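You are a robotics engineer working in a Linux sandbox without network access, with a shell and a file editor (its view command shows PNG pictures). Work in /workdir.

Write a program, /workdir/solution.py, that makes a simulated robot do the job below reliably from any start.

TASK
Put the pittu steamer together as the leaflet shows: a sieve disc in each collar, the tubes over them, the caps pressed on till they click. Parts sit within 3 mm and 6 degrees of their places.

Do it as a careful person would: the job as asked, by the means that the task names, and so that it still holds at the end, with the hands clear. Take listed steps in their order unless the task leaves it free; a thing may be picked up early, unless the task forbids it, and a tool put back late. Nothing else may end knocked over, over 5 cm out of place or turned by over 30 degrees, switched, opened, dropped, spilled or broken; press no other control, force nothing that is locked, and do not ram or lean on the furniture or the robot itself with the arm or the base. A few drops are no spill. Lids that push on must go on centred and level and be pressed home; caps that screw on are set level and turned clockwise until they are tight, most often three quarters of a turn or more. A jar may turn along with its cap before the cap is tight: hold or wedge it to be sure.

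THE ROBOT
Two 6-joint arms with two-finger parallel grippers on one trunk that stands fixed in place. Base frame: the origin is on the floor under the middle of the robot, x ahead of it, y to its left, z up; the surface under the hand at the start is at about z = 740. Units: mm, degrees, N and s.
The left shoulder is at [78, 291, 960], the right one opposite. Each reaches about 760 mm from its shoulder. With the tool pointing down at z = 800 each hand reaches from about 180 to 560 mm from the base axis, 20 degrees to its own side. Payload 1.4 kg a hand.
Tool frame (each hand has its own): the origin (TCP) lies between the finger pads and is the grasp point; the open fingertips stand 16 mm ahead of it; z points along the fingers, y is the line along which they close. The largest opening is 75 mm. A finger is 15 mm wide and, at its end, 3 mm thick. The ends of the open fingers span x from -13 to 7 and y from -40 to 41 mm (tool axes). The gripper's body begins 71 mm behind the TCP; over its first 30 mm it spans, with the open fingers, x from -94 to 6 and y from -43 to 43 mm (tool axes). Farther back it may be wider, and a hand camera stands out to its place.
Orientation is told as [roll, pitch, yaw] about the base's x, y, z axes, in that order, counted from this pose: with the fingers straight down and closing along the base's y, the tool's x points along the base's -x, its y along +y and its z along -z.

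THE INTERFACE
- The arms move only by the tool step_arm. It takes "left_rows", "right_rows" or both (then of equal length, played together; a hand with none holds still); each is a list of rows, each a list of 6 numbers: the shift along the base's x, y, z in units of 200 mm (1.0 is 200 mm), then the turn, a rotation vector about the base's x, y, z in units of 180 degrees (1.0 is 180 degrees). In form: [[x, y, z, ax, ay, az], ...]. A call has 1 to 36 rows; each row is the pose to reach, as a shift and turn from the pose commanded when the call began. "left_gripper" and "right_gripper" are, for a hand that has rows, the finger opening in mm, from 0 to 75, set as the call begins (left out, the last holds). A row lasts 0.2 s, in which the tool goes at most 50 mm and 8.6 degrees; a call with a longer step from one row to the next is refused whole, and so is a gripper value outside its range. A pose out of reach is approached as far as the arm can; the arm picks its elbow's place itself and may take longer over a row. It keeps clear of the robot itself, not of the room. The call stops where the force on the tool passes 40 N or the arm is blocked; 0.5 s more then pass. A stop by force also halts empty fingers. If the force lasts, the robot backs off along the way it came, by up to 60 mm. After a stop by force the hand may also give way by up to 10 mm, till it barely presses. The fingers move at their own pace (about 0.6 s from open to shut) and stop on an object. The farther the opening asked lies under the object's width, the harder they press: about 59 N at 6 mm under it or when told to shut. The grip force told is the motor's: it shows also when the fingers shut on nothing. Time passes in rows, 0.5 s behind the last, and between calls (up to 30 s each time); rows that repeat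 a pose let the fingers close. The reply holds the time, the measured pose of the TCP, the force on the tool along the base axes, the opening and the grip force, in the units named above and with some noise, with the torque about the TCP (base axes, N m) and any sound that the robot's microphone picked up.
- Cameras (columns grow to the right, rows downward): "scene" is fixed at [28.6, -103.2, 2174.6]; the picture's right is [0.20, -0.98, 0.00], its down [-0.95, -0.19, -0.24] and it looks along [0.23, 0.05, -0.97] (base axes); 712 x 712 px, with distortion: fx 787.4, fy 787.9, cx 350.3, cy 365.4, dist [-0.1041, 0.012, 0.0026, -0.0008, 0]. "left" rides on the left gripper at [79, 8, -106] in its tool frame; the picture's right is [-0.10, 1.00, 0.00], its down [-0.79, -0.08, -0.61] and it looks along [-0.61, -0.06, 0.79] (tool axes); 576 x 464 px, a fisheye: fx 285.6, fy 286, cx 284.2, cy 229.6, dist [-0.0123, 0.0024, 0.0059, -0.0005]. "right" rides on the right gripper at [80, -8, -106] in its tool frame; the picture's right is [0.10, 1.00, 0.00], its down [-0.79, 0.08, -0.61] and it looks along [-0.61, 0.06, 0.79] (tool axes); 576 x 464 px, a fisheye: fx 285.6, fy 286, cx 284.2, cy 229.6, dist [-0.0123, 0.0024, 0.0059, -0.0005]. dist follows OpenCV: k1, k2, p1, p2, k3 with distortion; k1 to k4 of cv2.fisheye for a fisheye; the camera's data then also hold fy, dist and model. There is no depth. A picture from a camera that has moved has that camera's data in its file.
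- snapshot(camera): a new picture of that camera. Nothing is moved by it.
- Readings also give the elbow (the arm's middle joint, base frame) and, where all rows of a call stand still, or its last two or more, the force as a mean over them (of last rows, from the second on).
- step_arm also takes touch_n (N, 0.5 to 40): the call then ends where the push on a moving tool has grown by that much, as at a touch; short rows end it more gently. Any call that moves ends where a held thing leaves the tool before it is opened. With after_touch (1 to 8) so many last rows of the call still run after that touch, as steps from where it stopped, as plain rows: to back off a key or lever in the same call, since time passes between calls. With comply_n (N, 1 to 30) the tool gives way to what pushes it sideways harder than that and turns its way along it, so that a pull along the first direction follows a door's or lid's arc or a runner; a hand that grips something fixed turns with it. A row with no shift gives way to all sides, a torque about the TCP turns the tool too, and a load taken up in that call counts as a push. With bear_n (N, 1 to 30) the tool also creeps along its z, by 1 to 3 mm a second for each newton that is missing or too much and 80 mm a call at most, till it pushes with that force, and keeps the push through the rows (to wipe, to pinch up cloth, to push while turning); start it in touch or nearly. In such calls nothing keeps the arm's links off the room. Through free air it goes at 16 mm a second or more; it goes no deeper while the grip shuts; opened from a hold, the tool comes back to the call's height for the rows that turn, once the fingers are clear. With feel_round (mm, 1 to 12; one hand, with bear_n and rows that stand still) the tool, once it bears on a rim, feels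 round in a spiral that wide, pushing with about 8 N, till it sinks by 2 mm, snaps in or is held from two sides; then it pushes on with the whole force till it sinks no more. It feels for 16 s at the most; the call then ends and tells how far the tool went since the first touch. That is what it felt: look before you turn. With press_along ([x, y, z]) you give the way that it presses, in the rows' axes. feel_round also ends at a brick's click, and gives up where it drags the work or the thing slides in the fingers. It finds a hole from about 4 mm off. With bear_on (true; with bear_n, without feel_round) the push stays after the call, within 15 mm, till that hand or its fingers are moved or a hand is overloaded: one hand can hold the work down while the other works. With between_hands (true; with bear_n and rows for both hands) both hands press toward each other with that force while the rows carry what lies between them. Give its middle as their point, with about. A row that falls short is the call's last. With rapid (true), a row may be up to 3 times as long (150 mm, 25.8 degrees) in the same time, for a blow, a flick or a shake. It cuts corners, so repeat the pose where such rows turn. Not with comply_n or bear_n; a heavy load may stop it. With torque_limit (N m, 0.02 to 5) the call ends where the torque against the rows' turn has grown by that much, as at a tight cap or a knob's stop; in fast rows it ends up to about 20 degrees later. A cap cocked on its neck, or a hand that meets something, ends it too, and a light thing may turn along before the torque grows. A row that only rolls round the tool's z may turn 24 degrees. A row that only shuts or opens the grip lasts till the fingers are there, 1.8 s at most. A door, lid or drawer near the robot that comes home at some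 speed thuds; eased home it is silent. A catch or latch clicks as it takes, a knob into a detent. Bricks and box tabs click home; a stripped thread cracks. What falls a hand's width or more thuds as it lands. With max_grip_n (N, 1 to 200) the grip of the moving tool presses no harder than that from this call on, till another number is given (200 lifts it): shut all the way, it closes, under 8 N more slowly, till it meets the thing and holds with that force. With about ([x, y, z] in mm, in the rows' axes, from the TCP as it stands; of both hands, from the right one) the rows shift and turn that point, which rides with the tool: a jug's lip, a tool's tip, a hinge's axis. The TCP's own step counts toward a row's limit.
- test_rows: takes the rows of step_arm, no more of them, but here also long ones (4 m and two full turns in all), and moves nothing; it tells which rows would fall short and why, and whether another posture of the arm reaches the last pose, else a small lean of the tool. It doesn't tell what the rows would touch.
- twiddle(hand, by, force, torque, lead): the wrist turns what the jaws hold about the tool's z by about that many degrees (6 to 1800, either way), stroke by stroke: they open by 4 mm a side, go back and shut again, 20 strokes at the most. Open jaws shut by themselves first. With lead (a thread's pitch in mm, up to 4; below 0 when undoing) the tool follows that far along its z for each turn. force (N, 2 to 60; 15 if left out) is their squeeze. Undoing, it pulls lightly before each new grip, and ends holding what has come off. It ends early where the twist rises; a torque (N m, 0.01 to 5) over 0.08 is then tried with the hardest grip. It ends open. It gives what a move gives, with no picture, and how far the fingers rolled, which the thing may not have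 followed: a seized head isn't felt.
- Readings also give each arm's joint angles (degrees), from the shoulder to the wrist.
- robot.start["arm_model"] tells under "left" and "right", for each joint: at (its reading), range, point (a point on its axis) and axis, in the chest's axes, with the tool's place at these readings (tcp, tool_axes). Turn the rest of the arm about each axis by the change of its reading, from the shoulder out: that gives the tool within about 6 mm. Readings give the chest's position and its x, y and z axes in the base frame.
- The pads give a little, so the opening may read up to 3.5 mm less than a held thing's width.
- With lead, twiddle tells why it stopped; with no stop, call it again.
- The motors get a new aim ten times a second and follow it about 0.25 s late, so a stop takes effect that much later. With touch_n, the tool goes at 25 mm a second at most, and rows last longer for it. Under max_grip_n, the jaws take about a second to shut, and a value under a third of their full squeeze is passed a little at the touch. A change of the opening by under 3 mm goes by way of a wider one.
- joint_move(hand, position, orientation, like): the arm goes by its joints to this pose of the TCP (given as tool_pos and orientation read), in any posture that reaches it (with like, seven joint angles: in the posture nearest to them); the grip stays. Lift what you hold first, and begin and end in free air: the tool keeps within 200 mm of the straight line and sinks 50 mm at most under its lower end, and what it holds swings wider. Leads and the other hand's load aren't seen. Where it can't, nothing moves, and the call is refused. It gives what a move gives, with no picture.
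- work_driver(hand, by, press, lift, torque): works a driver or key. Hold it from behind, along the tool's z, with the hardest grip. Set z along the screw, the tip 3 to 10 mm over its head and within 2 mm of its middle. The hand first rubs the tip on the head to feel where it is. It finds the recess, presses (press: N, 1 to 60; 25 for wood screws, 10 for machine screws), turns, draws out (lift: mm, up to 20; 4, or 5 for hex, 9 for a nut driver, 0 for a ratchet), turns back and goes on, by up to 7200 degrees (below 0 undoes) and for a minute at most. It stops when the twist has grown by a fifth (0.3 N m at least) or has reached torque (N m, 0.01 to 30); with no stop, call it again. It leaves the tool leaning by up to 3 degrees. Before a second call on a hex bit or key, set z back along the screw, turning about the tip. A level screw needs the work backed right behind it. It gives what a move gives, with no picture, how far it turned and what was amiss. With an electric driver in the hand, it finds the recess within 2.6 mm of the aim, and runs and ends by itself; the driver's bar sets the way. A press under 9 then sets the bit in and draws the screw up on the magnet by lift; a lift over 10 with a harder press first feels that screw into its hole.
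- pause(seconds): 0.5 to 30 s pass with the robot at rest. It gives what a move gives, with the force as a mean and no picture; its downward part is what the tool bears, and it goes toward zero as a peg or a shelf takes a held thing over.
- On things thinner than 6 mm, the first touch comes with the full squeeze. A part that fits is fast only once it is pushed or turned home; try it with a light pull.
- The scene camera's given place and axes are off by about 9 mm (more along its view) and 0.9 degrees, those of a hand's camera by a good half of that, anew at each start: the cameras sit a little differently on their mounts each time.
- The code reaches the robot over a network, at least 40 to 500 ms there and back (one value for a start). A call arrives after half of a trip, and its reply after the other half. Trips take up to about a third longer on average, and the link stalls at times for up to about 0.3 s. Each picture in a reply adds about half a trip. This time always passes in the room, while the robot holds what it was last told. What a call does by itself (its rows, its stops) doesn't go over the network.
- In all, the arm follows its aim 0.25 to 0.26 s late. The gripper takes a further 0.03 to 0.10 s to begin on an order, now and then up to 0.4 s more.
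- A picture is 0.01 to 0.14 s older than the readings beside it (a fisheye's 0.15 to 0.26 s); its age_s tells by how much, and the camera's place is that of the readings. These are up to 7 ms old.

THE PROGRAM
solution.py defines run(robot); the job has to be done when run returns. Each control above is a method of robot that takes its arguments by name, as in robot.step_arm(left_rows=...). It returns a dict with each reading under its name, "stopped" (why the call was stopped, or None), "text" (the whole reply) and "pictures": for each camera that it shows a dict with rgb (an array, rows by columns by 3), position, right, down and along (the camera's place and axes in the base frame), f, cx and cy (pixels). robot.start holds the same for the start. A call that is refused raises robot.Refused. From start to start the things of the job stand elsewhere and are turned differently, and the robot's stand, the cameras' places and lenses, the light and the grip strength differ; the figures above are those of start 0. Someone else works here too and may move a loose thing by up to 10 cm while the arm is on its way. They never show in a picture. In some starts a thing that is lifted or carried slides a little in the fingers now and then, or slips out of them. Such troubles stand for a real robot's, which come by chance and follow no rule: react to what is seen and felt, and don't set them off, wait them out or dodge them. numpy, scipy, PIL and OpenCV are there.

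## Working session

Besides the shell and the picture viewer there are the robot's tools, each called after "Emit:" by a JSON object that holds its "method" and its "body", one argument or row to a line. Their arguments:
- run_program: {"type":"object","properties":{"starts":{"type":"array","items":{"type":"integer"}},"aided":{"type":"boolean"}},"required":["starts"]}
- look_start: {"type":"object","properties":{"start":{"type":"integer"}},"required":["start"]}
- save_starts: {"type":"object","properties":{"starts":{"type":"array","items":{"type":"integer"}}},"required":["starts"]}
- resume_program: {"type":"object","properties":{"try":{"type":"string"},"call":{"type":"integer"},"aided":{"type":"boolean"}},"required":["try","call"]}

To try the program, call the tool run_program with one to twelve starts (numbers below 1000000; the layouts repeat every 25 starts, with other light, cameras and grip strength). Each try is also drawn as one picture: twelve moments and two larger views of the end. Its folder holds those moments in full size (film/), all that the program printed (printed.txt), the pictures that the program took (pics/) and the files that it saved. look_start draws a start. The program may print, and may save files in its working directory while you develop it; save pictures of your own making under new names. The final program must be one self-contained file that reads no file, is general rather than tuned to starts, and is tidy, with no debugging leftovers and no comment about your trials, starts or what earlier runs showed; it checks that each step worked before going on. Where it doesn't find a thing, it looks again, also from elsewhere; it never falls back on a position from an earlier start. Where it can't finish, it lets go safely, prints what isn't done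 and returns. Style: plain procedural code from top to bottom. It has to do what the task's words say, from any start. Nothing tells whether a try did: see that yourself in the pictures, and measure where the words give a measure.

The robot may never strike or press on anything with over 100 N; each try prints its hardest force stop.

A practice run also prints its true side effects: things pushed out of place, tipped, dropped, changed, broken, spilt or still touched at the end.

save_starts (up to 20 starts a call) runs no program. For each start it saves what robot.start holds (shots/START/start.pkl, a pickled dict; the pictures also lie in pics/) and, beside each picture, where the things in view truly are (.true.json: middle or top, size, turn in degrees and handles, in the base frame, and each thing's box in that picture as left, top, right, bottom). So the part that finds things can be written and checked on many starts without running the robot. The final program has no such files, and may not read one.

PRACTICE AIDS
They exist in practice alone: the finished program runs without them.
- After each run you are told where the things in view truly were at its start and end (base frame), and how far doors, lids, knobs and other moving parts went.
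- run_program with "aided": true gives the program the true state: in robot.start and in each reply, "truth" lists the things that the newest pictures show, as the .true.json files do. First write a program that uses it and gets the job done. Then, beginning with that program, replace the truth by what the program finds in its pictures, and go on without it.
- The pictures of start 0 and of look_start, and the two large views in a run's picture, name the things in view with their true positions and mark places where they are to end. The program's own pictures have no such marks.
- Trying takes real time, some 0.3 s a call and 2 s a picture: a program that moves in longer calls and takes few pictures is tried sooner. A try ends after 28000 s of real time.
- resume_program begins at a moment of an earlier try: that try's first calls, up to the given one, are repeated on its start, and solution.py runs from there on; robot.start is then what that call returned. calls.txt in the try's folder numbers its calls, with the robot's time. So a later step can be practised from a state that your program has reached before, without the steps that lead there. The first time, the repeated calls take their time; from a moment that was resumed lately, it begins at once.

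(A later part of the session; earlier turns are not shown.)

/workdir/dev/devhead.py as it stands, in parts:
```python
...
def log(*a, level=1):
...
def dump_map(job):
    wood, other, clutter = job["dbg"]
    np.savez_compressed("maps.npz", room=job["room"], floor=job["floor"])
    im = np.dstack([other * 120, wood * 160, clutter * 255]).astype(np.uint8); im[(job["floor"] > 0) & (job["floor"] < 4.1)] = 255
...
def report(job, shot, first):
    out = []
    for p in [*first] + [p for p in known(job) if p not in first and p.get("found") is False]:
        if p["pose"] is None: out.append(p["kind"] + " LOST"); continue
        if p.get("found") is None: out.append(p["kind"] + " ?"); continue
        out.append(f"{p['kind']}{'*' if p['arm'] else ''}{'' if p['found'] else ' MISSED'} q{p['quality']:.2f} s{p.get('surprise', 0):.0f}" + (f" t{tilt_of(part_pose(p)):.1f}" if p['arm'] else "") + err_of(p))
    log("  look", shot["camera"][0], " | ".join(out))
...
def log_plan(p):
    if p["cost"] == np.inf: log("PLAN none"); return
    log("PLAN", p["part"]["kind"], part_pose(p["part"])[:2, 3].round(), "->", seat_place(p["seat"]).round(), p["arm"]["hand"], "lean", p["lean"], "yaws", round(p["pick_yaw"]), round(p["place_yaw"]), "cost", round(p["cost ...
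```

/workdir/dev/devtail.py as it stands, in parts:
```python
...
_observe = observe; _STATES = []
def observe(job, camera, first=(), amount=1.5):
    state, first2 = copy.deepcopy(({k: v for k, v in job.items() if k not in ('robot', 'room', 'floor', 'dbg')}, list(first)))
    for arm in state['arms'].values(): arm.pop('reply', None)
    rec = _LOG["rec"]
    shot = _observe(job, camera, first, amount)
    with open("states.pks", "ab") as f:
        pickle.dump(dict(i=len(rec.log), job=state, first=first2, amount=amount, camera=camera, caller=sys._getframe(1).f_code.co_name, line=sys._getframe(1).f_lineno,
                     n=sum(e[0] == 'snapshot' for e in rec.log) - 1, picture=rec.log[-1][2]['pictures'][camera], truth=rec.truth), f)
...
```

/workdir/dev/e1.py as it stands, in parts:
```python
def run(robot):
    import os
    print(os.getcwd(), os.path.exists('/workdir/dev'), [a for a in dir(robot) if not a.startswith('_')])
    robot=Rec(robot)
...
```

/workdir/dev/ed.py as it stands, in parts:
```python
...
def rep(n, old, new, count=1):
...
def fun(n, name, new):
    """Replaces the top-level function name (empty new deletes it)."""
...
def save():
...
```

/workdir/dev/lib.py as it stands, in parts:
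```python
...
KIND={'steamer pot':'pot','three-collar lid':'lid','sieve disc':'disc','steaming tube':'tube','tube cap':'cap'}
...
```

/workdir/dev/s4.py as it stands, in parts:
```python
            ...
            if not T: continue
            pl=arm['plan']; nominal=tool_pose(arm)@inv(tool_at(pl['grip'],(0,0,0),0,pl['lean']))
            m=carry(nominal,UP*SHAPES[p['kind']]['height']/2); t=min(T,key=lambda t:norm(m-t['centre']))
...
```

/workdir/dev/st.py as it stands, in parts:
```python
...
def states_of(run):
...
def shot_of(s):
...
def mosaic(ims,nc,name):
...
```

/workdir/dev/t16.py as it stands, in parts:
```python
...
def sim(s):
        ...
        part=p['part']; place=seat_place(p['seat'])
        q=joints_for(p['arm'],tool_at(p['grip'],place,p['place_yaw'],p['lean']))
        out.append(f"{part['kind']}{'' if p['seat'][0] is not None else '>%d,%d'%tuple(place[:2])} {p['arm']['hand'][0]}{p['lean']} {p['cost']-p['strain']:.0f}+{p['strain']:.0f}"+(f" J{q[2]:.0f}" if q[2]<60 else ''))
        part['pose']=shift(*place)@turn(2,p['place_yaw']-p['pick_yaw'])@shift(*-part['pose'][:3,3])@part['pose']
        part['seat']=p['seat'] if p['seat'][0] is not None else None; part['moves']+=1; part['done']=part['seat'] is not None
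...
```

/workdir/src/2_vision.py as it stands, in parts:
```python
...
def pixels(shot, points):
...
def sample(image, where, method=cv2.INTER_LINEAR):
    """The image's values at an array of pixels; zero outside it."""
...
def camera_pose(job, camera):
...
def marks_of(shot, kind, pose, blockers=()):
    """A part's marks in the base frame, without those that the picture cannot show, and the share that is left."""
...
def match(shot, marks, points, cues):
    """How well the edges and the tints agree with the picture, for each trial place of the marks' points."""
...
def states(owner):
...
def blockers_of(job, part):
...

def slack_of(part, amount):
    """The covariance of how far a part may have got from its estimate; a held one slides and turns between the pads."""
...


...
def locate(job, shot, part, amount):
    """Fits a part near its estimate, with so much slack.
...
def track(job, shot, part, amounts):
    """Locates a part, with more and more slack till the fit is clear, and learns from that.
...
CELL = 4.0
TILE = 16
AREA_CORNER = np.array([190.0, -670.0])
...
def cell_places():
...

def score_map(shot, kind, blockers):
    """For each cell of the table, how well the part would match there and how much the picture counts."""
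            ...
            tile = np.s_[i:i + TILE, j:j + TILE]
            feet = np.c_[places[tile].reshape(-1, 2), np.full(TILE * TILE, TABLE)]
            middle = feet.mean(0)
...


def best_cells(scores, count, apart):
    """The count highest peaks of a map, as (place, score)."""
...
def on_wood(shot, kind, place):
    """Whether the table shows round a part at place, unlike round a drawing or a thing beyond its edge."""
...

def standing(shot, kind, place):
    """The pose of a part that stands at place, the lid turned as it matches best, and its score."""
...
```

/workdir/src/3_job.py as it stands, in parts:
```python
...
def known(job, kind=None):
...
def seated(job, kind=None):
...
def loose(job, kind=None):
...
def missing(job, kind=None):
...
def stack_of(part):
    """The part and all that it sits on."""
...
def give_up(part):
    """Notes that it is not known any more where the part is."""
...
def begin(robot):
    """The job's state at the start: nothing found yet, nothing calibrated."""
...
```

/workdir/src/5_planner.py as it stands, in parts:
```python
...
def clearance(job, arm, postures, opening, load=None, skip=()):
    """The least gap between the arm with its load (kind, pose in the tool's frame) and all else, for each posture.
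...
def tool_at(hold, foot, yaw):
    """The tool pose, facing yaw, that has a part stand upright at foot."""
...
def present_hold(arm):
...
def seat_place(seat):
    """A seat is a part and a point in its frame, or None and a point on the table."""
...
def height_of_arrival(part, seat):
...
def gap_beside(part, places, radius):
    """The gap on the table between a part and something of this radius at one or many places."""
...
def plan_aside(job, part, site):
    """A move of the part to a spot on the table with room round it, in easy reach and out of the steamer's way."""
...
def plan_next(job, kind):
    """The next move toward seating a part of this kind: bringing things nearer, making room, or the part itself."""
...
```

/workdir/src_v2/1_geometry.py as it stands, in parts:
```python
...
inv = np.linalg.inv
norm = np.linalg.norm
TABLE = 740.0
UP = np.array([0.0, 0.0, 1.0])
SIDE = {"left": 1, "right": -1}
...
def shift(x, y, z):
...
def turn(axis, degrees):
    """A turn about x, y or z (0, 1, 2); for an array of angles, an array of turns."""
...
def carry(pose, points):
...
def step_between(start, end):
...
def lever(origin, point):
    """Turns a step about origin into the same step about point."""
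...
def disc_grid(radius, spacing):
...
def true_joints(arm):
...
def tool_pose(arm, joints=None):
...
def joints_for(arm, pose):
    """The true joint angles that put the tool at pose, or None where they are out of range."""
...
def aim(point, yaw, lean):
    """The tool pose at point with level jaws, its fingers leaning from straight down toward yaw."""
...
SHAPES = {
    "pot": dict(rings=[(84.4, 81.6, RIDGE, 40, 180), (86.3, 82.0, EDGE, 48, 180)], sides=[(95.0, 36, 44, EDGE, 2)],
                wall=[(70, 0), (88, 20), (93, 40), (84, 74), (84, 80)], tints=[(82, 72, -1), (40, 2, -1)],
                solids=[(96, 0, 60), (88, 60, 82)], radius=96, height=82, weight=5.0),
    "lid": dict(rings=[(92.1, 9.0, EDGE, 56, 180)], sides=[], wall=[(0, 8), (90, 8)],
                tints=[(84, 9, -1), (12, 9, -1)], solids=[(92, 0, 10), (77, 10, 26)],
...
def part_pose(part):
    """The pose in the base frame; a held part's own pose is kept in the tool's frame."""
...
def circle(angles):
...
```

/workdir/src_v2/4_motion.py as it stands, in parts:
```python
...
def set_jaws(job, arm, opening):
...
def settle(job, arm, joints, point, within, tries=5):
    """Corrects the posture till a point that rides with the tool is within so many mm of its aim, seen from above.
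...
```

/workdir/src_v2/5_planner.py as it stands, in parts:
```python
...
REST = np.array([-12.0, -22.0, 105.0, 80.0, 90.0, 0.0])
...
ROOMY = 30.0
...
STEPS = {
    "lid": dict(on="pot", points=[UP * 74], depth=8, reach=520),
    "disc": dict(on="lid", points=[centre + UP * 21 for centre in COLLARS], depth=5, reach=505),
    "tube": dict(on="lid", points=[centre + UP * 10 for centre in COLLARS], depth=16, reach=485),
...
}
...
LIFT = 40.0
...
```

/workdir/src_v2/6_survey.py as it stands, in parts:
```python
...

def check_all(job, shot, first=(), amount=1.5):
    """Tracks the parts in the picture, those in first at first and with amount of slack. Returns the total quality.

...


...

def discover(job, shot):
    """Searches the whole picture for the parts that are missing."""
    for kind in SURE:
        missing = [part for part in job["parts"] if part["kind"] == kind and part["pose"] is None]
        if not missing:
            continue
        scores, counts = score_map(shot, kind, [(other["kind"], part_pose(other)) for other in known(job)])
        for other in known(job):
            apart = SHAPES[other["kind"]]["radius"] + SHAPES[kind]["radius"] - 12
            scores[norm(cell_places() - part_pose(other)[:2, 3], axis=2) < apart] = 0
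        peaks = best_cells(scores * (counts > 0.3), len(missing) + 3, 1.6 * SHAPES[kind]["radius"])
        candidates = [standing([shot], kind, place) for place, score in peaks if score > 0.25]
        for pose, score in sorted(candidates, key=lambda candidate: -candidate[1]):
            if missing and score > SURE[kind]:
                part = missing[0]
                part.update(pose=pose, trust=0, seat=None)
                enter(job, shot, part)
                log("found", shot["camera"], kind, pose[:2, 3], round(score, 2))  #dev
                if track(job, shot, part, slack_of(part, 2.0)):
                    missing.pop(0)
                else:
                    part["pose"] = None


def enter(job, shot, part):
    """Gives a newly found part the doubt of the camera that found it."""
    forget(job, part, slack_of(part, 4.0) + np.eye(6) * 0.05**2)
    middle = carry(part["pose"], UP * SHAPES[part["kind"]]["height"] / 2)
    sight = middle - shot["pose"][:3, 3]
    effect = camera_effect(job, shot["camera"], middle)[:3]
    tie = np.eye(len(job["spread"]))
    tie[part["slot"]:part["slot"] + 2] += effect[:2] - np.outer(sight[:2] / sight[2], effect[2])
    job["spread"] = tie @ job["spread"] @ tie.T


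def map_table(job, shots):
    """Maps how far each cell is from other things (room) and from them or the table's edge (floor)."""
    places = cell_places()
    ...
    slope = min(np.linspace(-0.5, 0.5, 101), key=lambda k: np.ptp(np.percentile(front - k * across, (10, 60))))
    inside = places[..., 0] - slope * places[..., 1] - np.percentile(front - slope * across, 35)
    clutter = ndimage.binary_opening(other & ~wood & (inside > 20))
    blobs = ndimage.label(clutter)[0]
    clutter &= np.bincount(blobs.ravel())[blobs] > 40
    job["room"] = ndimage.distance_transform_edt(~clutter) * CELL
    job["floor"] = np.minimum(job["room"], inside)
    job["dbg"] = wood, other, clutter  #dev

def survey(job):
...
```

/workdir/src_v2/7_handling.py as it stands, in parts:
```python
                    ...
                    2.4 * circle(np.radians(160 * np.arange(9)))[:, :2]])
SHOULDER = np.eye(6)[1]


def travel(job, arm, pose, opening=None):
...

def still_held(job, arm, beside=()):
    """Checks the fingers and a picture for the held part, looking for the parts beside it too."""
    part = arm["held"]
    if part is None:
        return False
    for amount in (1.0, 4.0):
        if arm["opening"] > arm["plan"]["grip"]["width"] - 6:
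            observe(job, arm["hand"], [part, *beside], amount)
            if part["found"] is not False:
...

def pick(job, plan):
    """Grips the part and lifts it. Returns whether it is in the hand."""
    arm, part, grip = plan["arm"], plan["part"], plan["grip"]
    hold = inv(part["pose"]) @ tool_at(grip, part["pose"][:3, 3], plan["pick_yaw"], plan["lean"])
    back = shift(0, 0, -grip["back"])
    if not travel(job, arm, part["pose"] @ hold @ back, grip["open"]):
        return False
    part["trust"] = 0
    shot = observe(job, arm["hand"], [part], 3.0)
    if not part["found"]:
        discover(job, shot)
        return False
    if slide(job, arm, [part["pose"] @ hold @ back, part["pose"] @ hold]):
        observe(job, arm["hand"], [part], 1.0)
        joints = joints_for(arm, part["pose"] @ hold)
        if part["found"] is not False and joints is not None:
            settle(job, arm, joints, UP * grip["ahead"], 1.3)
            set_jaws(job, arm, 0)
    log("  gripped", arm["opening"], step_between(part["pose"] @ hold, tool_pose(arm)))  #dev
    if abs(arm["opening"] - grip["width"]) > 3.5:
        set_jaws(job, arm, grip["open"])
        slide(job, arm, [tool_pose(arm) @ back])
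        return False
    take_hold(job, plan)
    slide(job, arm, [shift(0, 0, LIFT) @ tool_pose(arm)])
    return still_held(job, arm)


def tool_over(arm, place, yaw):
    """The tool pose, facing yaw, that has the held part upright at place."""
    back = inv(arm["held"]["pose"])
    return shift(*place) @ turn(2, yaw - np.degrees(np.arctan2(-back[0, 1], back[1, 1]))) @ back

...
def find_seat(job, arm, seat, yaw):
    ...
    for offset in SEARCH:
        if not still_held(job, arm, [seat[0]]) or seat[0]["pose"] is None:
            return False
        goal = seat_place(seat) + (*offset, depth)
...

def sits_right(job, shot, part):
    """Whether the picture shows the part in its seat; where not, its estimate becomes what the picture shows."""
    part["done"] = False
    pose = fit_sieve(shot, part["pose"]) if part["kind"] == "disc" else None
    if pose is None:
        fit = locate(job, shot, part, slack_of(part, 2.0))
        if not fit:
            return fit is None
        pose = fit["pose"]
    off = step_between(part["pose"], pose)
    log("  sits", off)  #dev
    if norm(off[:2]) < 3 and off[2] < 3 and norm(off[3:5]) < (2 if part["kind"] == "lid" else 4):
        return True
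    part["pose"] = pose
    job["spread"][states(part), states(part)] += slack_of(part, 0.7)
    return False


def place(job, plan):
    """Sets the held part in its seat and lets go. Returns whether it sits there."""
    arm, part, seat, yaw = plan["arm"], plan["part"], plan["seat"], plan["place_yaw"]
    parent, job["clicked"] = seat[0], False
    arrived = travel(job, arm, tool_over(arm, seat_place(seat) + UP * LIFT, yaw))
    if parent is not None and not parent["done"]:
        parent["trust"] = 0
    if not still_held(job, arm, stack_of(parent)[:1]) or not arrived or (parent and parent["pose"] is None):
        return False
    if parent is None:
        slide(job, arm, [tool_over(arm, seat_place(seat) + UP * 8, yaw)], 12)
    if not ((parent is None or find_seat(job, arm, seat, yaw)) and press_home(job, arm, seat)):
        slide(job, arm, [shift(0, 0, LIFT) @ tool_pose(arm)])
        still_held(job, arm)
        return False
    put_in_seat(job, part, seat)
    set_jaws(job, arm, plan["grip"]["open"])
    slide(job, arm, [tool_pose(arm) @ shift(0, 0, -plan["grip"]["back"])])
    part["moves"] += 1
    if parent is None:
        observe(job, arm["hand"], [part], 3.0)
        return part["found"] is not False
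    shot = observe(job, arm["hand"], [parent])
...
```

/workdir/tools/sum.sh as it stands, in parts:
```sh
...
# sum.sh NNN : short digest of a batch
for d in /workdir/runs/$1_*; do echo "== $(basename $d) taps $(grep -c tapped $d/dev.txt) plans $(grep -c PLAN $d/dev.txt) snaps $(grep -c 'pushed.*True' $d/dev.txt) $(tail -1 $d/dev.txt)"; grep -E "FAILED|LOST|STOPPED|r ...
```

```bash
cd /workdir && cat > /tmp/e.py <<'EOF'
import sys; sys.path.insert(0,'/workdir/dev')
from ed import *
# ---- survey
fun(6,'slack_of','')
fun(6,'check_all','''
def check_all(job, shot, first=()):
    """Tracks the parts in the picture, those in first at first and farther round. Returns the total quality.

    A loose part that is missed more often than seen is given up.
    """
    covered = [lid["seat"][0] for lid in known(job, "lid") if lid["seat"]] + seated(job, "disc")
    total = 0.0
    for part in [*first] + [part for part in known(job) if part not in first]:
        amounts = (1.0, 4.0, 12.0) if part["arm"] else (1.5, 6.0) if part["done"] else (2.5, 10.0)
        fit = None if part in covered else track(job, shot, part, amounts if part in first else (1.0,))
        part["seen"] = fit and True  #dev
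        if part in first:
            part["found"] = fit and True
        if fit is not None:
            part["trust"] = min(part["trust"] + 1, 2) if fit else max(part["trust"] - 1, -2)
            total += fit and fit["quality"]
        if part["trust"] < 0 and part["arm"] is None and not part["done"]:
            log("  GIVENUP", part["kind"], part["pose"][:3, 3])  #dev
            give_up(part)
    shot["pose"] = camera_pose(job, shot["camera"])
    return total
''')
fun(6,'observe','''
def observe(job, camera, first=()):
    """Takes a picture and tracks the parts in it."""
    shot = snap(job, camera)
    check_all(job, shot, first)
    report(job, shot, first)  #dev
    return shot


def look_for(job, arm, parts):
    """Looks for the parts from this hand, and from the other for those that it cannot judge. Returns its picture."""
    shot = observe(job, arm["hand"], parts)
    unsure = [part for part in parts if part["pose"] is not None and not part["found"]]
    if unsure:
        observe(job, next(hand for hand in SIDE if hand != arm["hand"]), unsure)
    return shot
''')
fun(6,'discover','''
def discover(job, shot):
    """Searches the whole picture for the parts that are missing."""
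    for kind in SURE:
        if not missing(job, kind):
            continue
        scores, counts = score_map(shot, kind, blockers_of(job, None))
        for other in known(job):
            apart = SHAPES[other["kind"]]["radius"] + SHAPES[kind]["radius"] - 12
            scores[norm(cell_places() - part_pose(other)[:2, 3], axis=2) < apart] = 0
        peaks = best_cells(scores * (counts > 0.3), len(missing(job, kind)) + 4, 1.6 * SHAPES[kind]["radius"])
        candidates = [standing(shot, kind, place) for place, score in peaks
                      if score > 0.25 and on_wood(shot, kind, place)]
        for pose, score in sorted(candidates, key=lambda candidate: -candidate[1]):
            for part in missing(job, kind)[:1] if score > SURE[kind] else ():
                part.update(pose=pose, trust=0)
                enter(job, shot, part)
                log("found", shot["camera"], kind, pose[:2, 3], round(score, 2))  #dev
                if not track(job, shot, part, (2.0,)):
                    give_up(part)
    measure_room(job)


def measure_room(job):
    """Maps how far each cell is from other things (room), and from them or the table's edge (floor).

    A small patch of clutter on which a part has since been found was that part.
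    """
    blobs = ndimage.label(job["clutter"])[0]
    areas = np.bincount(blobs.ravel()) * CELL**2
    for part in known(job):
        under = blobs[gap_beside(part, cell_places(), 0) < 0]
        job["clutter"] &= ~np.isin(blobs, under[areas[under] < 3000 + 6 * SHAPES[part["kind"]]["radius"] ** 2])
    job["room"] = ndimage.distance_transform_edt(~job["clutter"]) * CELL
    job["floor"] = np.minimum(job["room"], job["inside"])
''')
rep(6,'''    """Maps how far each cell is from other things (room) and from them or the table's edge (floor)."""''','''    """Maps the cells that other things take up, and how far each cell lies inside the table's front edge."""''')
rep(6,'''    inside = places[..., 0]''','''    job["inside"] = places[..., 0]''')
rep(6,'''(inside > 20))''','''(job["inside"] > 20))''')
rep(6,'''    clutter &= np.bincount(blobs.ravel())[blobs] > 40
    job["room"] = ndimage.distance_transform_edt(~clutter) * CELL
    job["floor"] = np.minimum(job["room"], inside)
''','''    job["clutter"] = clutter & (np.bincount(blobs.ravel())[blobs] > 40)
    measure_room(job)
''')
rep(6,'job["dbg"] = wood, other, clutter','job["dbg"] = wood, other, job["clutter"]')
# ---- handling
rep(7,'''SHOULDER = np.eye(6)[1]
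''','''SHOULDER = np.eye(6)[1]
EMPTY = 2.0
''')
fun(7,'still_held','''
def still_held(job, arm, beside=()):
    """Checks that the fingers are not empty, and looks for their part and those beside. Returns the picture or None."""
    if arm["held"] is not None and arm["opening"] < EMPTY:
        log("  LOST from the hand", arm["held"]["kind"], arm["opening"])  #dev
        give_up(arm["held"])
    return arm["held"] and look_for(job, arm, [arm["held"], *beside])
''')
fun(7,'pick','''
def pick(job, plan):
    """Grips the part and lifts it. Returns whether it is in the hand."""
    arm, part, grip, grasp = plan["arm"], plan["part"], plan["grip"], plan["grasp"]
    back = shift(0, 0, -grip["back"])
    if not travel(job, arm, part["pose"] @ grasp @ back, grip["open"]):
        return False
    part["trust"] = 0
    shot = look_for(job, arm, [part])
    if not part["found"]:
        discover(job, shot)
        return False
    if slide(job, arm, [part["pose"] @ grasp @ back, part["pose"] @ grasp]):
        part["trust"] = 1
        observe(job, arm["hand"], [part])
        joints = joints_for(arm, part["pose"] @ grasp)
        if part["found"] is not False and joints is not None:
            settle(job, arm, joints, UP * grip["ahead"], 1.3)
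            set_jaws(job, arm, 0)
    log("  gripped", arm["opening"], step_between(part["pose"] @ grasp, tool_pose(arm)))  #dev
    if arm["opening"] < EMPTY or abs(arm["opening"] - grip["width"]) > 3.5:
        set_jaws(job, arm, grip["open"])
        slide(job, arm, [tool_pose(arm) @ back])
        return False
    take_hold(job, plan)
    slide(job, arm, [shift(0, 0, LIFT) @ tool_pose(arm)])
    return bool(still_held(job, arm))
''')
fun(7,'tool_over','''
def tool_over(arm, place, yaw):
    return tool_at(present_hold(arm), place, yaw)
''')
rep(7,'''        if not still_held(job, arm, [seat[0]]) or seat[0]["pose"] is None:
''','''        if not still_held(job, arm, [seat[0]]) or False in (part["found"], seat[0]["found"]):
''')
fun(7,'sits_right','''
def sits_right(job, shot, part):
    """Checks in the picture that the part is in its seat; where not, its estimate becomes what the picture shows."""
    part["done"] = False
    fit = locate(job, shot, part, 2.0)
    off = step_between(part["pose"], fit["pose"]) if fit else np.zeros(6)
    log("  sits", part["kind"], off if fit else fit, level=1 if fit is not None else 4)  #dev
    if fit is False and part["kind"] == "disc":
        give_up(part)
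    elif norm(off[:2]) > 3 or off[2] > 3 or norm(off[3:5]) > (2 if part["kind"] == "lid" else 4):
        part["pose"] = fit["pose"]
        job["spread"][states(part), states(part)] += slack_of(part, 0.7)
    else:
        part["done"] = fit is not False
    return part["done"]


def arrive(job, plan):
    """Brings the held part over its seat. Returns whether both are seen, and under a tube the disc is in place."""
    arm, part, seat = plan["arm"], plan["part"], plan["seat"]
    there = travel(job, arm, tool_over(arm, seat_place(seat) + UP * height_of_arrival(part, seat), plan["yaw"]))
    parents = stack_of(seat[0])[:1]
    for parent in parents:
        parent["trust"] = 0
    shot = still_held(job, arm, parents)
    if not (there and shot and all(parent["found"] and part["found"] for parent in parents)):
        return False
    return all(sits_right(job, shot, disc) for disc in seated(job, "disc")
               if part["kind"] == "tube" and norm(seat_place(disc["seat"]) - seat_place(seat)) < 20)
''')
fun(7,'place','''
def place(job, plan):
    """Sets the held part in its seat and lets go. Returns whether it sits there."""
    arm, part, seat = plan["arm"], plan["part"], plan["seat"]
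    parent, job["clicked"] = seat[0], False
    if not arrive(job, plan):
        return False
    if parent is None:
        slide(job, arm, [tool_over(arm, seat_place(seat) + UP * 8, plan["yaw"])], 12)
    if not ((parent is None or find_seat(job, arm, seat, plan["yaw"])) and press_home(job, arm, seat)):
        slide(job, arm, [shift(0, 0, LIFT) @ tool_pose(arm)])
        still_held(job, arm)
        return False
    put_in_seat(job, part, seat)
    set_jaws(job, arm, plan["grip"]["open"])
    slide(job, arm, [tool_pose(arm) @ shift(0, 0, -plan["grip"]["back"])])
    part["moves"] += 1
    shot = observe(job, arm["hand"], [parent or part])
    if parent is None:
        return part["found"] is not False
    return job["clicked"] or len(part["failed"]) > 3 or sits_right(job, shot, part)
''')
save()
EOF
python /tmp/e.py && cat > src/8_main.py <<'EOF'


# ---------------------------------------------------------------- the job

def park(job):
    for arm in job["arms"].values():
        if abs(true_joints(arm) - REST).max() > 8:
            travel(job, arm, tool_pose(arm, REST))


def follow_steamer(job, shot, lid):
    """Finds the half-built steamer again by its lid, after it has been moved as a whole."""
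    old = lid["pose"]
    scores, counts = score_map(shot, "lid", [], old[2, 3])
    place = best_cells(scores * (counts > 0.3) * (gap_beside(lid, cell_places(), 0) < 60), 1, 0)[0][0]
    heading = np.degrees(np.arctan2(old[1, 0], old[0, 0]))
    pose, score = standing(shot, "lid", (*place, old[2, 3]), heading)
    log("follow", old[:2, 3], place, score)  #dev
    if score > SURE["lid"] - 0.15 and norm(place - old[:2, 3]) > 6:
        steamer = [part for part in known(job) if lid in stack_of(part) or part in stack_of(lid)]
        moved = np.zeros((len(job["spread"]), 6))
        for part in steamer:
            part["pose"] = pose @ inv(old) @ part["pose"]
            moved[states(part)] = lever(pose[:3, 3], part["pose"][:3, 3])
        job["spread"] += moved @ np.diag([4.0, 4.0, 0, 0, 0, 5.0]) ** 2 @ moved.T
        check_all(job, shot, [lid])


def search(job):
    """Looks for the missing parts from the empty hands."""
    for hand, arm in job["arms"].items():
        for view in VIEWS:
            for rise in (0, 40, 80) if missing(job) and arm["held"] is None else ():
                pose = shift(0, 0, rise) @ view_pose(hand, view)
                joints = joints_for(arm, pose)
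                if joints is not None and clearance(job, arm, joints[None], 75)[0] > ROOMY and travel(job, arm, pose):
                    discover(job, observe(job, hand))
                    break
        park(job)


def take_stock(job):
    """Clears the view, checks where everything stands, and looks for what is missing."""
    park(job)
    shot = observe(job, "scene")
    for lid in seated(job, "lid"):
        if lid["trust"] < 1:
            follow_steamer(job, shot, lid)
    for disc in seated(job, "disc"):
        if all(gap_beside(tube, disc["pose"][:2, 3], 0) > 0 for tube in known(job, "tube")):
            sits_right(job, shot, disc)
    discover(job, shot)
    search(job)


def assemble(job):
    """Seats the parts in the leaflet's order, one move at a time, as long as there is a move to make."""
    for _ in range(45):
        take_stock(job)
        kind = next((part["kind"] for part in job["parts"][1:] if not part["done"]), None)
        if kind is None or not known(job, "pot") or not loose(job, kind):
            return
        plan = plan_next(job, kind)
        log_plan(plan)  #dev
        if plan is NO_PLAN:
            return
        arm, part = plan["arm"], plan["part"]
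        if not ((arm["held"] is part or pick(job, plan)) and place(job, plan)):
            log("FAILED", part["kind"])  #dev
            part["failed"].append((arm["hand"], plan["lean"]))


def empty_hands(job):
    """Sets down whatever is still held and draws the arms back."""
    for arm in job["arms"].values():
        for _ in range(3):
            plan = NO_PLAN if arm["held"] is None else plan_aside(job, arm["held"], AREA_CORNER)
            if plan is not NO_PLAN:
                place(job, plan)
    park(job)


def run(robot):
    job = begin(robot)
    try:
        survey(job)
        dump_map(job)  #dev
        assemble(job)
        empty_hands(job)
    except robot.Refused as refusal:
        print("Stopped, as a move was refused:", refusal)
    undone = [part["kind"] for part in job["parts"][1:] if not part["done"]]
    print("Not in place: " + ", ".join(undone) if undone else "The steamer is put together.")
EOF
cat > /tmp/e.py <<'EOF'
import sys; sys.path.insert(0,'/workdir/dev')
from ed import *
rep(2,'def score_map(shot, kind, blockers):','def score_map(shot, kind, blockers, level=TABLE):')
rep(2,'np.full(TILE * TILE, TABLE)]','np.full(TILE * TILE, level)]')
fun(2,'standing','''
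def standing(shot, kind, foot, heading=0.0):
    """The pose of a part that stands at foot, the lid turned from heading as it matches best, and its score."""
    options = []
    for yaw in range(-60, 60, 6) if kind == "lid" else (0,):
        pose = shift(*foot) @ turn(2, heading + yaw)
        marks = marks_of(shot, kind, pose)[0]
        trials = marks[:, :3] + np.c_[disc_grid(4, 2), np.zeros(13)][:, None]
        options.append((pose, match(shot, marks, trials, shot["cues"]).max() if len(marks) >= 14 else 0.0))
    return max(options, key=lambda option: option[1])
''')
rep(6,'standing(shot, kind, place) for','standing(shot, kind, (*place, TABLE)) for')
H='/workdir/dev/devhead.py'; T='/workdir/dev/devtail.py'
rep(H,'room=job["room"], floor=job["floor"]','room=job["room"], floor=job["floor"], inside=job["inside"], clutter=job["clutter"]')
rep(H,'p.get("found") is False]','p.get("seen") is False]'); rep(H,'if p.get("found") is None','if p.get("seen") is None'); rep(H,"if p['found'] else","if p['seen'] else")
rep(H,'out.append(p["kind"] + " LOST")','out.append(p["kind"] + " gone")')
rep(H,'"yaws", round(p["pick_yaw"]), round(p["place_yaw"])','"yaw", round(p["yaw"])')
rep(T,', amount=1.5):','):'); rep(T,"'room', 'floor', 'dbg')","'room', 'floor', 'dbg', 'inside', 'clutter')"); rep(T,'first, amount)','first)'); rep(T,' amount=amount,','')
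P='/workdir/dev/t16.py'
rep(P,"tool_at(p['grip'],place,p['place_yaw'],p['lean'])","tool_at(p['hold'],place,p['yaw'])")
rep(P,"part['pose']=shift(*place)@turn(2,p['place_yaw']-p['pick_yaw'])@shift(*-part['pose'][:3,3])@part['pose']","part['pose']=tool_at(p['hold'],place,p['yaw'])@inv(p['grasp'])")
rep('/workdir/dev/s4.py',"inv(tool_at(pl['grip'],(0,0,0),0,pl['lean']))","inv(aim(pl['grip']['at'],0.,float(pl['lean']))@shift(0,0,-pl['grip']['ahead']))")
save()
EOF
python /tmp/e.py && sed -i 's/FAILED|LOST|STOPPED/FAILED|LOST|GIVENUP|follow|STOPPED/' tools/sum.sh && ./build.sh dev && cd dev && time python t16.py
```

```text
1856 solution.py
1: pot [533. -38.] n=11 | pot>414,-54 r26 3+5 | lid l18 2+2 | disc l18 10+2 | disc l26 8+4 J60 | disc r18 12+1 | tube r18 6+2 | tube r18 12+14 | tube r39 17+9 | cap r26 2+2 | cap r26 2+2 | cap r18 1+1 25s
0: pot [484.  94.] n=11 | pot>446,10 l18 1+15 | lid l26 4+4 | disc l18 7+1 | disc r26 10+2 | disc l18 32+1 | tube r39 16+6 | tube r26 11+9 | tube r26 28+12 | cap r26 11+2 | cap r39 6+7 | cap l39 14+6 32s
2: pot [543.   6.] n=11 | pot>406,-22 l26 5+14 | lid l18 4+1 | disc l26 8+2 | disc l18 6+1 | disc l26 12+2 | tube r26 11+2 | tube r18 6+7 | tube>490,-310 r60 13+15 | tube r26 11+14 | cap r18 5+1 | cap l33 12+4 | cap r18 19+1 28s
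3: pot [504. -51.] n=11 | pot>414,18 r18 2+8 | lid l18 6+1 | disc r18 6+1 | disc l18 6+1 | disc r26 25+2 | tube r33 15+4 | tube r18 6+8 | tube r26 11+12 | cap r26 9+2 | cap l26 16+2 | cap r18 7+3 31s
4: pot [541. -10.] n=11 | cap>470,-430 r18 3+1 | pot>398,-38 r26 5+10 | lid l18 4+1 | disc l26 8+2 | disc l18 6+1 | disc l33 14+4 | tube r18 6+6 | tube r33 15+7 | tube r26 15+16 | cap r26 2+3 | cap r18 1+1 | cap r33 13+4 28s
5: pot [495. -75.] n=11 | pot>438,-46 r18 1+15 | lid l26 6+2 | disc r26 8+2 | disc l39 22+6 | disc l39 30+6 | tube r26 11+2 | tube r18 6+12 | tube r39 16+9 | cap r33 4+4 | cap r26 2+2 | cap r18 1+1 29s
6: pot [540. -28.] n=11 | pot>454,-46 r26 5+7 | lid l26 6+2 | disc l26 12+2 | disc l33 10+4 | disc l39 13+6 | tube r26 11+4 | tube r26 14+12 | tube r39 16+9 | cap r33 4+4 | cap r26 2+4 | cap r18 1+1 25s
7: pot [618. -44.] n=11 | cap>450,-470 r18 16+1 | pot>486,-30 r33 11+6 | lid l33 7+4 | disc r26 13+2 | disc l26 8+3 | disc l18 6+1 | tube r39 16+6 | tube r39 23+10 | tube>490,-310 r75 33+22 | tube r18 6+15 | cap r26 11+2 | cap r33 10+4 | cap r39 6+9 26s
8: pot [512. -11.] n=11 | pot>398,-22 r26 2+8 | lid l18 3+1 | disc r18 6+1 | disc l18 6+1 | disc l18 9+1 | tube r18 6+3 | tube r26 11+16 | tube r39 16+8 | cap r26 2+2 | cap l33 6+4 | cap r33 12+4 26s
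9: pot [609. -66.] n=11 | cap>550,-350 r18 13+1 | pot>462,-62 r33 7+15 | lid l26 7+3 | disc l26 12+4 | disc l18 15+1 | disc l39 16+6 | tube r26 11+4 | tube r39 30+14 | tube>590,-230 r60 31+12 | tube r33 15+9 | cap r26 5+4 | cap r33 4+4 | cap r18 1+1 28s
10: pot [558.  19.] n=11 | cap>470,-450 r18 5+1 | disc>470,430 l18 19+6 | pot>430,-38 l26 6+8 | lid l18 3+1 | disc l18 10+2 | disc l26 8+5 J60 | disc l18 12+1 | tube r26 11+2 | tube r26 12+10 | tube r39 16+10 | cap r26 4+2 | cap r33 4+4 | cap r18 13+1 33s
11: pot [552.  19.] n=11 | tube>490,-330 r18 18+1 | pot>446,-30 l33 4+8 | lid l26 6+4 | disc l26 12+2 | disc l26 8+7 J56 | disc l18 9+1 | tube l26 11+5 | tube r18 6+10 | tube r18 6+12 | cap r26 8+2 | cap r39 11+6 | cap r45 11+32 26s
12: pot [465. -69.] n=11 | lid l26 6+5 J60 | disc r18 6+1 | disc r26 8+2 | disc l18 6+2 | tube r26 11+7 | tube r26 12+8 | tube r39 16+13 | cap r26 8+2 | cap r33 4+5 | cap r18 4+1 25s
13: pot [422. -32.] n=11 | lid l18 3+1 | disc l18 7+1 | disc r26 8+2 | disc l39 25+6 | tube r26 11+3 | tube r18 6+7 | tube r33 15+12 | cap r33 4+4 | cap r18 1+1 | cap r33 8+4 24s
14: pot [629.  14.] n=11 | cap>470,-470 r18 22+1 | pot>510,-30 l39 11+14 | lid l33 6+4 | disc r26 11+2 | disc l33 10+4 | disc l26 8+2 | tube r39 16+8 | tube r39 16+11 | tube>530,-290 r68 37+17 | tube r33 15+12 | cap r26 11+4 | cap r33 10+7 | cap r39 14+22 J54 30s
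15: pot [541.  59.] n=11 | cap>490,-350 r18 6+1 | pot>406,18 l26 2+9 | lid l18 3+1 | disc l18 6+1 | disc l18 6+1 | disc l18 6+1 | tube r26 11+3 | tube r26 11+14 | tube r39 16+8 | cap r33 4+4 | cap r33 4+4 | cap r33 14+4 30s
16: pot [ 502. -120.] n=11 | disc>470,-430 r18 15+6 | pot>414,-46 r18 1+14 | lid l18 17+8 | disc r18 6+1 | disc l18 6+1 | disc l39 18+6 | tube r26 11+2 | tube r18 13+7 | tube r39 23+14 | cap r26 2+5 | cap r18 1+1 | cap r18 7+1 29s
17: pot [489. -82.] n=11 | pot>398,-70 r18 1+1 | lid l18 5+1 | disc l18 10+2 | disc l26 8+5 J60 | disc l18 6+1 | tube r18 6+1 | tube r18 6+18 | tube r39 16+8 | cap r18 2+1 | cap r18 1+3 | cap r18 1+1 24s
19: pot [ 553. -152.] n=11 | disc>450,-430 r26 13+8 | pot>430,-102 r26 2+14 | lid l26 3+4 | disc r26 8+2 | disc l18 11+1 | disc l39 21+6 | tube r18 7+1 | tube r33 16+13 | tube r39 32+9 | cap r26 2+2 | cap r39 6+6 | cap r33 10+4 29s
18: pot [625. -85.] n=11 | cap>410,-510 r26 14+2 | cap>490,370 l26 18+2 | disc>450,470 l18 19+6 | pot>446,-14 r33 8+4 | lid l18 3+1 | disc r26 8+2 | disc l18 6+1 | disc l18 6+1 | tube r26 11+8 | tube r26 12+11 | tube>530,-330 r68 28+14 | tube r33 15+10 | cap l26 8+2 | cap r33 4+6 | cap r18 1+1 36s
20: pot [597.  69.] n=11 | disc>470,-450 r18 15+6 | pot>462,-38 l26 8+7 | lid l26 6+4 | disc r26 8+2 | disc r18 6+1 | disc l18 6+1 | tube r33 15+4 | tube r39 16+14 | tube r39 38+9 | cap r33 4+6 | cap r18 7+1 | cap r33 4+4 31s
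21: pot [555.  62.] n=11 | disc>490,-350 r18 9+6 | pot>406,2 l26 5+2 | lid l18 5+1 | disc r18 6+1 | disc l18 6+1 | disc l18 6+1 | tube r26 11+2 | tube r26 14+14 | tube>490,-310 r60 21+15 | tube r18 6+17 | cap l18 5+1 | cap r33 4+4 | cap r18 4+1 30s
22: pot [571. -41.] n=11 | disc>470,-430 r18 15+6 | pot>470,-46 r26 6+12 | lid l26 7+2 | disc r18 6+1 | disc l26 8+3 | disc l39 18+6 | tube r33 15+4 | tube r39 16+9 | tube>470,-430 r82 37+26 | tube r18 6+13 | cap r26 8+2 | cap r26 11+2 | cap r39 11+6 30s
23: pot [515.  66.] n=11 | pot>454,10 l18 2+10 | lid l18 4+1 | disc r26 8+3 | disc l18 6+1 | disc l18 20+1 | tube r33 15+5 | tube r26 11+17 | tube r18 6+22 | cap r39 6+6 | cap r33 4+6 | cap r39 16+6 31s
24: pot [576. -57.] n=11 | disc>470,430 l18 17+6 | pot>438,-14 r26 5+15 | lid l18 4+1 | disc l26 8+2 | disc l18 6+1 | disc l26 12+2 | tube r26 11+5 | tube r26 11+10 | tube>510,-390 r60 22+12 | tube r39 16+10 | cap r33 4+5 | cap r18 8+1 | cap r33 21+4 33s
real	6m15.395s
user	11m18.482s
sys	0m1.125s
```

```bash
cd /workdir/dev && cat > s6.py <<'EOF'
from st import *
import lib
def ratio(shot,pose):
    hole, rim = disc_grid(3, 1.5), circle(np.arange(12) * np.pi / 6) * 23 + UP * 4
    light = [sample(shot["colour"][..., 0], pixels(shot, carry(pose, points))) for points in (np.c_[hole, np.full(len(hole), -11.0)], rim)]
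    return np.median(light[0]) / np.median(light[1])
def one(run):
    out={('scene',0):[],('scene',1):[],('hand',0):[],('hand',1):[]}
    for s in states_of(run):
        job=s['job']; lids=seated(job,'lid')
        if not lids or seated(job,'tube') or not s['truth']: continue
        if s['camera']!='scene' and s['caller']=='pick': continue
        shot=shot_of(s); lid=lids[0]
        for pt in STEPS['disc']['points']:
            pose=lid['pose']@shift(*pt)
            full=any(norm(d['pose'][:2,3]-pose[:2,3])<10 for d in seated(job,'disc'))
            if any(p['arm'] is not None and norm(part_pose(p)[:2,3]-pose[:2,3])<25 and p['kind']=='disc' for p in known(job)): continue
            bl=[(p['kind'],part_pose(p)) for p in known(job) if not(p['kind']=='disc' and p['done'])]
            share=marks_of(shot,'disc',pose,bl)[1]
            if share>0.7 and 21*shot['lens']['f']/norm(pose[:3,3]-shot['pose'][:3,3])>7:
                out[('scene' if s['camera']=='scene' else 'hand',int(full))].append(round(float(ratio(shot,pose)),2))
    print(run); [print('  ',k,sorted(v)) for k,v in out.items()]
for r in sys.argv[1:]: one(r)
EOF
time python s6.py 014_start19 014_start7 014_start9 014_start15 014_start16 014_start20 013_start4 2>&1 | cut -c1-260
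```

```text
014_start19
   ('scene', 0) [0.04, 0.05, 0.05, 0.05, 0.05, 0.05]
   ('scene', 1) [0.05, 0.57, 0.58, 0.61, 0.62, 0.65, 0.67, 0.86, 0.93]
   ('hand', 0) [0.05, 0.05, 0.06, 0.07, 0.07, 0.12, 0.13, 0.14, 0.74, 0.76, 0.98, 1.02]
   ('hand', 1) [0.07, 0.15, 0.45, 0.45, 0.46, 0.46, 0.46, 0.46, 0.52, 0.53, 0.63, 0.63, 0.64, 0.67, 0.68, 0.69, 0.7, 0.73, 0.74, 0.74, 0.76, 0.78, 0.81, 0.86, 0.92, 0.94, 0.96, 1.01, 1.05, 1.18]
014_start7
   ('scene', 0) [0.04, 0.04, 0.04, 0.04, 0.04, 0.05]
   ('scene', 1) [0.6, 0.63, 0.64, 0.65, 0.67, 0.95]
   ('hand', 0) [0.06, 0.06, 0.06, 0.06, 0.08, 0.11, 0.61, 0.64, 0.68, 0.82, 1.0]
   ('hand', 1) [0.52, 0.54, 0.54, 0.62, 0.63, 0.8, 0.8, 0.83, 0.89, 0.92]
014_start9
   ('scene', 0) [0.05, 0.05, 0.05, 0.06, 0.06, 0.06]
   ('scene', 1) [0.5, 0.55, 0.57, 0.66, 0.66, 0.68]
   ('hand', 0) [0.08, 0.11, 0.57, 0.62, 0.73, 0.75, 0.82, 0.83, 0.89, 0.91]
   ('hand', 1) [0.45, 0.46, 0.47, 0.48, 0.49, 0.51, 0.54, 0.59, 0.59, 0.61, 0.67, 0.82]
014_start15
   ('scene', 0) [0.06, 0.06, 0.06, 0.06, 0.07, 0.07]
   ('scene', 1) [0.53, 0.53, 0.54, 0.59, 0.61, 0.66]
   ('hand', 0) [0.06, 0.06, 0.07, 0.07, 0.07, 0.07, 0.08, 0.09, 0.11, 0.65]
   ('hand', 1) [0.49, 0.51, 0.51, 0.6, 0.61, 0.61, 0.62, 0.63, 0.63, 0.65, 0.71, 0.74, 0.74, 0.76, 0.78]
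014_start16
   ('scene', 0) [0.06, 0.06, 0.06, 0.07, 0.07, 0.07]
   ('scene', 1) [0.54, 0.55, 0.6, 0.61, 0.62, 0.64, 0.64, 0.65]
   ('hand', 0) [0.05, 0.05, 0.05, 0.06, 0.07, 0.08, 0.86, 0.93, 0.93]
   ('hand', 1) [0.52, 0.53, 0.54, 0.55, 0.55, 0.56, 0.57, 0.57, 0.58, 0.58, 0.63, 0.65, 0.65, 0.7, 0.7]
014_start20
   ('scene', 0) [0.04, 0.04, 0.04, 0.04, 0.05, 0.05]
   ('scene', 1) [0.56, 0.57, 0.59, 0.59, 0.59, 0.74]
   ('hand', 0) [0.04, 0.04, 0.05, 0.07, 0.08, 0.09, 0.09, 0.21, 0.27, 0.77, 0.82]
   ('hand', 1) [0.52, 0.55, 0.58, 0.61, 0.66, 0.69, 0.71, 0.71, 0.75]
013_start4
   ('scene', 0) [0.04, 0.04, 0.04, 0.04, 0.04, 0.04, 0.04, 0.04, 0.04, 0.04, 0.04, 0.04, 0.42, 0.43, 0.44, 0.44, 0.45, 0.47, 0.49, 0.51]
   ('scene', 1) [0.44, 0.44, 0.45, 0.46, 0.46, 0.46, 0.46, 0.47, 0.47, 0.49, 0.49, 0.49, 0.49, 0.5, 0.54, 0.55]
   ('hand', 0) [0.04, 0.04, 0.04, 0.05, 0.05, 0.05, 0.05, 0.06, 0.06, 0.06, 0.06, 0.06, 0.06, 0.06, 0.06, 0.06, 0.06, 0.07, 0.07, 0.07, 0.08, 0.09, 0.09, 0.1, 0.1, 0.11, 0.27, 0.44, 0.48, 0.5, 0.54, 0.64, 0.68, 0.79, 0.82, 0.87, 1.12]
   ('hand', 1) [0.48, 0.49, 0.49, 0.51, 0.54, 0.56, 0.56, 0.57, 0.58, 0.58, 0.58, 0.6, 0.6, 0.6, 0.6, 0.61, 0.61, 0.62, 0.63, 0.63, 0.64, 0.64, 0.64, 0.65, 0.65, 0.65, 0.67, 0.67, 0.69, 0.69, 0.7, 0.76, 0.79, 0.8, 0.82, 0.83, 0.83, 0.87, 0.87, 0.88, 0.88, 0.89
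real	0m44.963s
user	0m38.729s
sys	0m2.029s
```

```bash
cd /workdir/dev && cat > s7.py <<'EOF'
from st import *
def share(shot,kind,place):
    ring = circle(np.arange(24) * np.pi / 12) * (SHAPES[kind]["radius"] + 12) + (*place, TABLE)
    spots = pixels(shot, ring)[sample(shot["mask"], pixels(shot, ring)) > 0.99]
    return (sample(shot["cues"], spots)[:, 2] > -0.7).mean() if len(spots)>6 else np.nan
for run in sys.argv[1:]:
    good=[];bad=[]
    for k,s in enumerate(states_of(run)):
        if k>40 or not s['truth']: break
        if k%3: continue
        shot=shot_of(s); job=s['job']
        for p in loose(job):
            if p['arm'] is not None: continue
            bl=blockers_of(job,p)
            if marks_of(shot,p['kind'],p['pose'],bl)[1]<0.6: continue
            true=any(KIND.get(t['name'])==p['kind'] and norm(np.array(t['centre'][:2])-p['pose'][:2,3])<15 for t in s['truth'])
            (good if true else bad).append((round(float(share(shot,p['kind'],p['pose'][:2,3])),2),p['kind'],s['camera'][0],*p['pose'][:2,3].round().tolist()))
    print(run,len(good),sorted(good)[:4],'\n   BAD',sorted(bad)[:3],sorted(bad)[-4:])
EOF
python s7.py 014_start2 014_start10 014_start11 014_start7 014_start9 014_start15 014_start16 014_start18 014_start19 014_start20
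```

```text
014_start2 44 [(0.08, 'cap', 'l', 314.0, -207.0), (0.17, 'cap', 'l', 314.0, -207.0), (0.25, 'cap', 'l', 314.0, -206.0), (0.26, 'pot', 'l', 405.0, -22.0)] 
   BAD [(0.0, 'disc', 'l', 763.0, -66.0)] [(0.0, 'disc', 'l', 763.0, -66.0)]
014_start10 58 [(0.0, 'tube', 'l', 605.0, -355.0), (0.08, 'cap', 'l', 325.0, -164.0), (0.12, 'cap', 'l', 325.0, -164.0), (0.17, 'cap', 'l', 358.0, -422.0)] 
   BAD [(0.0, 'disc', 's', 776.0, -177.0), (1.0, 'cap', 'r', 373.0, -105.0), (1.0, 'cap', 's', 373.0, -105.0)] [(0.0, 'disc', 's', 776.0, -177.0), (1.0, 'cap', 'r', 373.0, -105.0), (1.0, 'cap', 's', 373.0, -105.0)]
014_start11 52 [(0.17, 'pot', 'l', 519.0, 10.0), (0.21, 'cap', 'l', 383.0, -371.0), (0.22, 'pot', 'l', 519.0, 10.0), (0.23, 'pot', 's', 519.0, 10.0)] 
   BAD [] []
014_start7 59 [(0.15, 'cap', 'l', 415.0, -125.0), (0.17, 'cap', 'l', 562.0, -445.0), (0.29, 'cap', 'l', 584.0, -230.0), (0.32, 'pot', 'l', 502.0, -10.0)] 
   BAD [] []
014_start9 69 [(0.0, 'cap', 'l', 411.0, -551.0), (0.0, 'cap', 'l', 458.0, -283.0), (0.04, 'cap', 'l', 458.0, -282.0), (0.08, 'cap', 'l', 411.0, -551.0)] 
   BAD [] []
014_start15 62 [(0.21, 'cap', 'l', 351.0, -117.0), (0.21, 'cap', 'l', 351.0, -117.0), (0.29, 'tube', 'l', 510.0, -127.0), (0.3, 'pot', 'l', 400.0, 16.0)] 
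   BAD [] []
014_start16 65 [(0.0, 'cap', 'l', 256.0, -464.0), (0.08, 'cap', 'l', 256.0, -464.0), (0.17, 'cap', 'l', 256.0, -464.0), (0.18, 'pot', 'l', 424.0, -54.0)] 
   BAD [] []
014_start18 73 [(0.0, 'cap', 'l', 410.0, -549.0), (0.0, 'disc', 'l', 395.0, -302.0), (0.12, 'cap', 'l', 469.0, -430.0), (0.47, 'pot', 'r', 623.0, -89.0)] 
   BAD [] []
014_start19 74 [(0.0, 'cap', 'l', 369.0, -529.0), (0.0, 'cap', 'l', 369.0, -529.0), (0.0, 'cap', 'l', 485.0, -328.0), (0.0, 'tube', 'l', 548.0, -460.0)] 
   BAD [] []
014_start20 74 [(0.04, 'cap', 'l', 421.0, -204.0), (0.04, 'disc', 'l', 428.0, -470.0), (0.06, 'pot', 'l', 446.0, -46.0), (0.17, 'cap', 'l', 534.0, -226.0)] 
   BAD [] []
```

```bash
cd /workdir/dev && sed -i "s/if marks_of(shot,p\['kind'\],p\['pose'\],bl)\[1\]<0.6: continue/if marks_of(shot,p['kind'],p['pose'],bl)[1]<0.6 or p['kind'] in ('pot','lid') or (s['camera']!='scene' and norm(p['pose'][:3,3]-shot['pose'][:3,3])>480): continue/; s/if k%3: continue/if k%2: continue/" s7.py && python s7.py 014_start2 014_start10 014_start11 014_start7 014_start9 014_start15 014_start16 014_start18 014_start19 014_start20 | grep -v BAD
```

```text
014_start2 39 [(0.08, 'cap', 'l', 314.0, -207.0), (0.17, 'cap', 'l', 314.0, -207.0), (0.21, 'cap', 'l', 314.0, -207.0), (0.25, 'cap', 'l', 314.0, -206.0)] 
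014_start10 50 [(0.0, 'cap', 'l', 325.0, -164.0), (0.04, 'cap', 'l', 325.0, -164.0), (0.08, 'cap', 'l', 325.0, -164.0), (0.08, 'cap', 'l', 325.0, -164.0)] 
014_start11 52 [(0.14, 'cap', 'l', 707.0, -236.0), (0.21, 'cap', 'l', 383.0, -371.0), (0.25, 'tube', 'l', 497.0, -211.0), (0.33, 'tube', 'l', 496.0, -211.0)] 
014_start7 61 [(0.12, 'tube', 'l', 456.0, -326.0), (0.15, 'cap', 'l', 415.0, -125.0), (0.18, 'cap', 'l', 414.0, -125.0), (0.29, 'cap', 'l', 415.0, -125.0)] 
014_start9 61 [(0.0, 'cap', 'l', 458.0, -283.0), (0.08, 'cap', 'l', 458.0, -283.0), (0.09, 'cap', 'l', 458.0, -283.0), (0.25, 'cap', 'l', 458.0, -283.0)] 
014_start15 63 [(0.08, 'cap', 'l', 434.0, -241.0), (0.17, 'cap', 'l', 351.0, -117.0), (0.17, 'cap', 'l', 352.0, -117.0), (0.21, 'cap', 'l', 351.0, -117.0)] 
014_start16 58 [(0.0, 'disc', 's', 378.0, -43.0), (0.17, 'tube', 'l', 306.0, -138.0), (0.21, 'cap', 'l', 339.0, -356.0), (0.21, 'cap', 'l', 550.0, -299.0)] 
014_start18 69 [(0.0, 'disc', 'l', 395.0, -302.0), (0.0, 'disc', 'l', 450.0, -210.0), (0.04, 'cap', 'l', 469.0, -430.0), (0.04, 'disc', 'l', 395.0, -301.0)] 
014_start19 71 [(0.0, 'cap', 'l', 485.0, -328.0), (0.08, 'cap', 'l', 331.0, -221.0), (0.12, 'cap', 'l', 331.0, -221.0), (0.17, 'cap', 'l', 331.0, -221.0)] 
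014_start20 81 [(0.04, 'cap', 'l', 421.0, -204.0), (0.17, 'cap', 'l', 534.0, -226.0), (0.21, 'cap', 'l', 421.0, -203.0), (0.33, 'tube', 'l', 468.0, -342.0)] 
```

```bash
cd /workdir/dev && cat > s8.py <<'EOF'
from st import *
ims=[]
for run,kind,xy,cam in (('014_start16','disc',(378,-43),'scene'),('014_start18','disc',(450,-210),'left'),('014_start2','disc',(763,-66),'left')):
    for k,s in enumerate(states_of(run)):
        if k>40: break
        if s['camera']!=cam: continue
        shot=shot_of(s); u=pixels(shot,np.array([*xy,TABLE]))
        ring = circle(np.arange(24) * np.pi / 12) * 33 + (*xy, TABLE); sp=pixels(shot,ring)
        if (sample(shot['mask'],sp)>0.99).mean()>0.8 and (sample(shot['cues'],sp)[:,2]>-0.7).mean()<0.1:
            im=np.clip(shot['rgb'][:,:,::-1]*(100/np.median(shot['rgb'])),0,255).astype(np.uint8).copy()
            for v in sp: cv2.circle(im,(int(v[0]),int(v[1])),1,(0,255,0),-1)
            ims.append(im[:464,:576]); print(run,k,s['i'],sample(shot['cues'],sp)[:,2]); break
mosaic(ims,3,'/tmp/a.png')
EOF
python s8.py
```

```text
014_start16 12 59 [-1.   -1.   -1.   -1.   -1.   -1.   -1.   -1.   -1.   -1.   -1.   -1.   -0.99 -1.   -1.   -1.   -1.   -1.   -1.   -1.   -1.   -1.   -1.   -1.  ]
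014_start18 9 48 [-0.85 -0.88 -0.86 -0.64 -0.64 -0.83 -0.9  -1.   -1.   -1.   -1.   -1.   -1.   -1.   -1.   -1.   -1.   -1.   -1.   -1.   -1.   -1.   -1.   -0.91]
014_start2 1 24 [-1. -1. -1. -1. -1. -1. -1. -1. -1. -1. -1. -1. -1. -1. -1. -1. -1. -1. -1. -1. -1. -1. -1. -1.]
```

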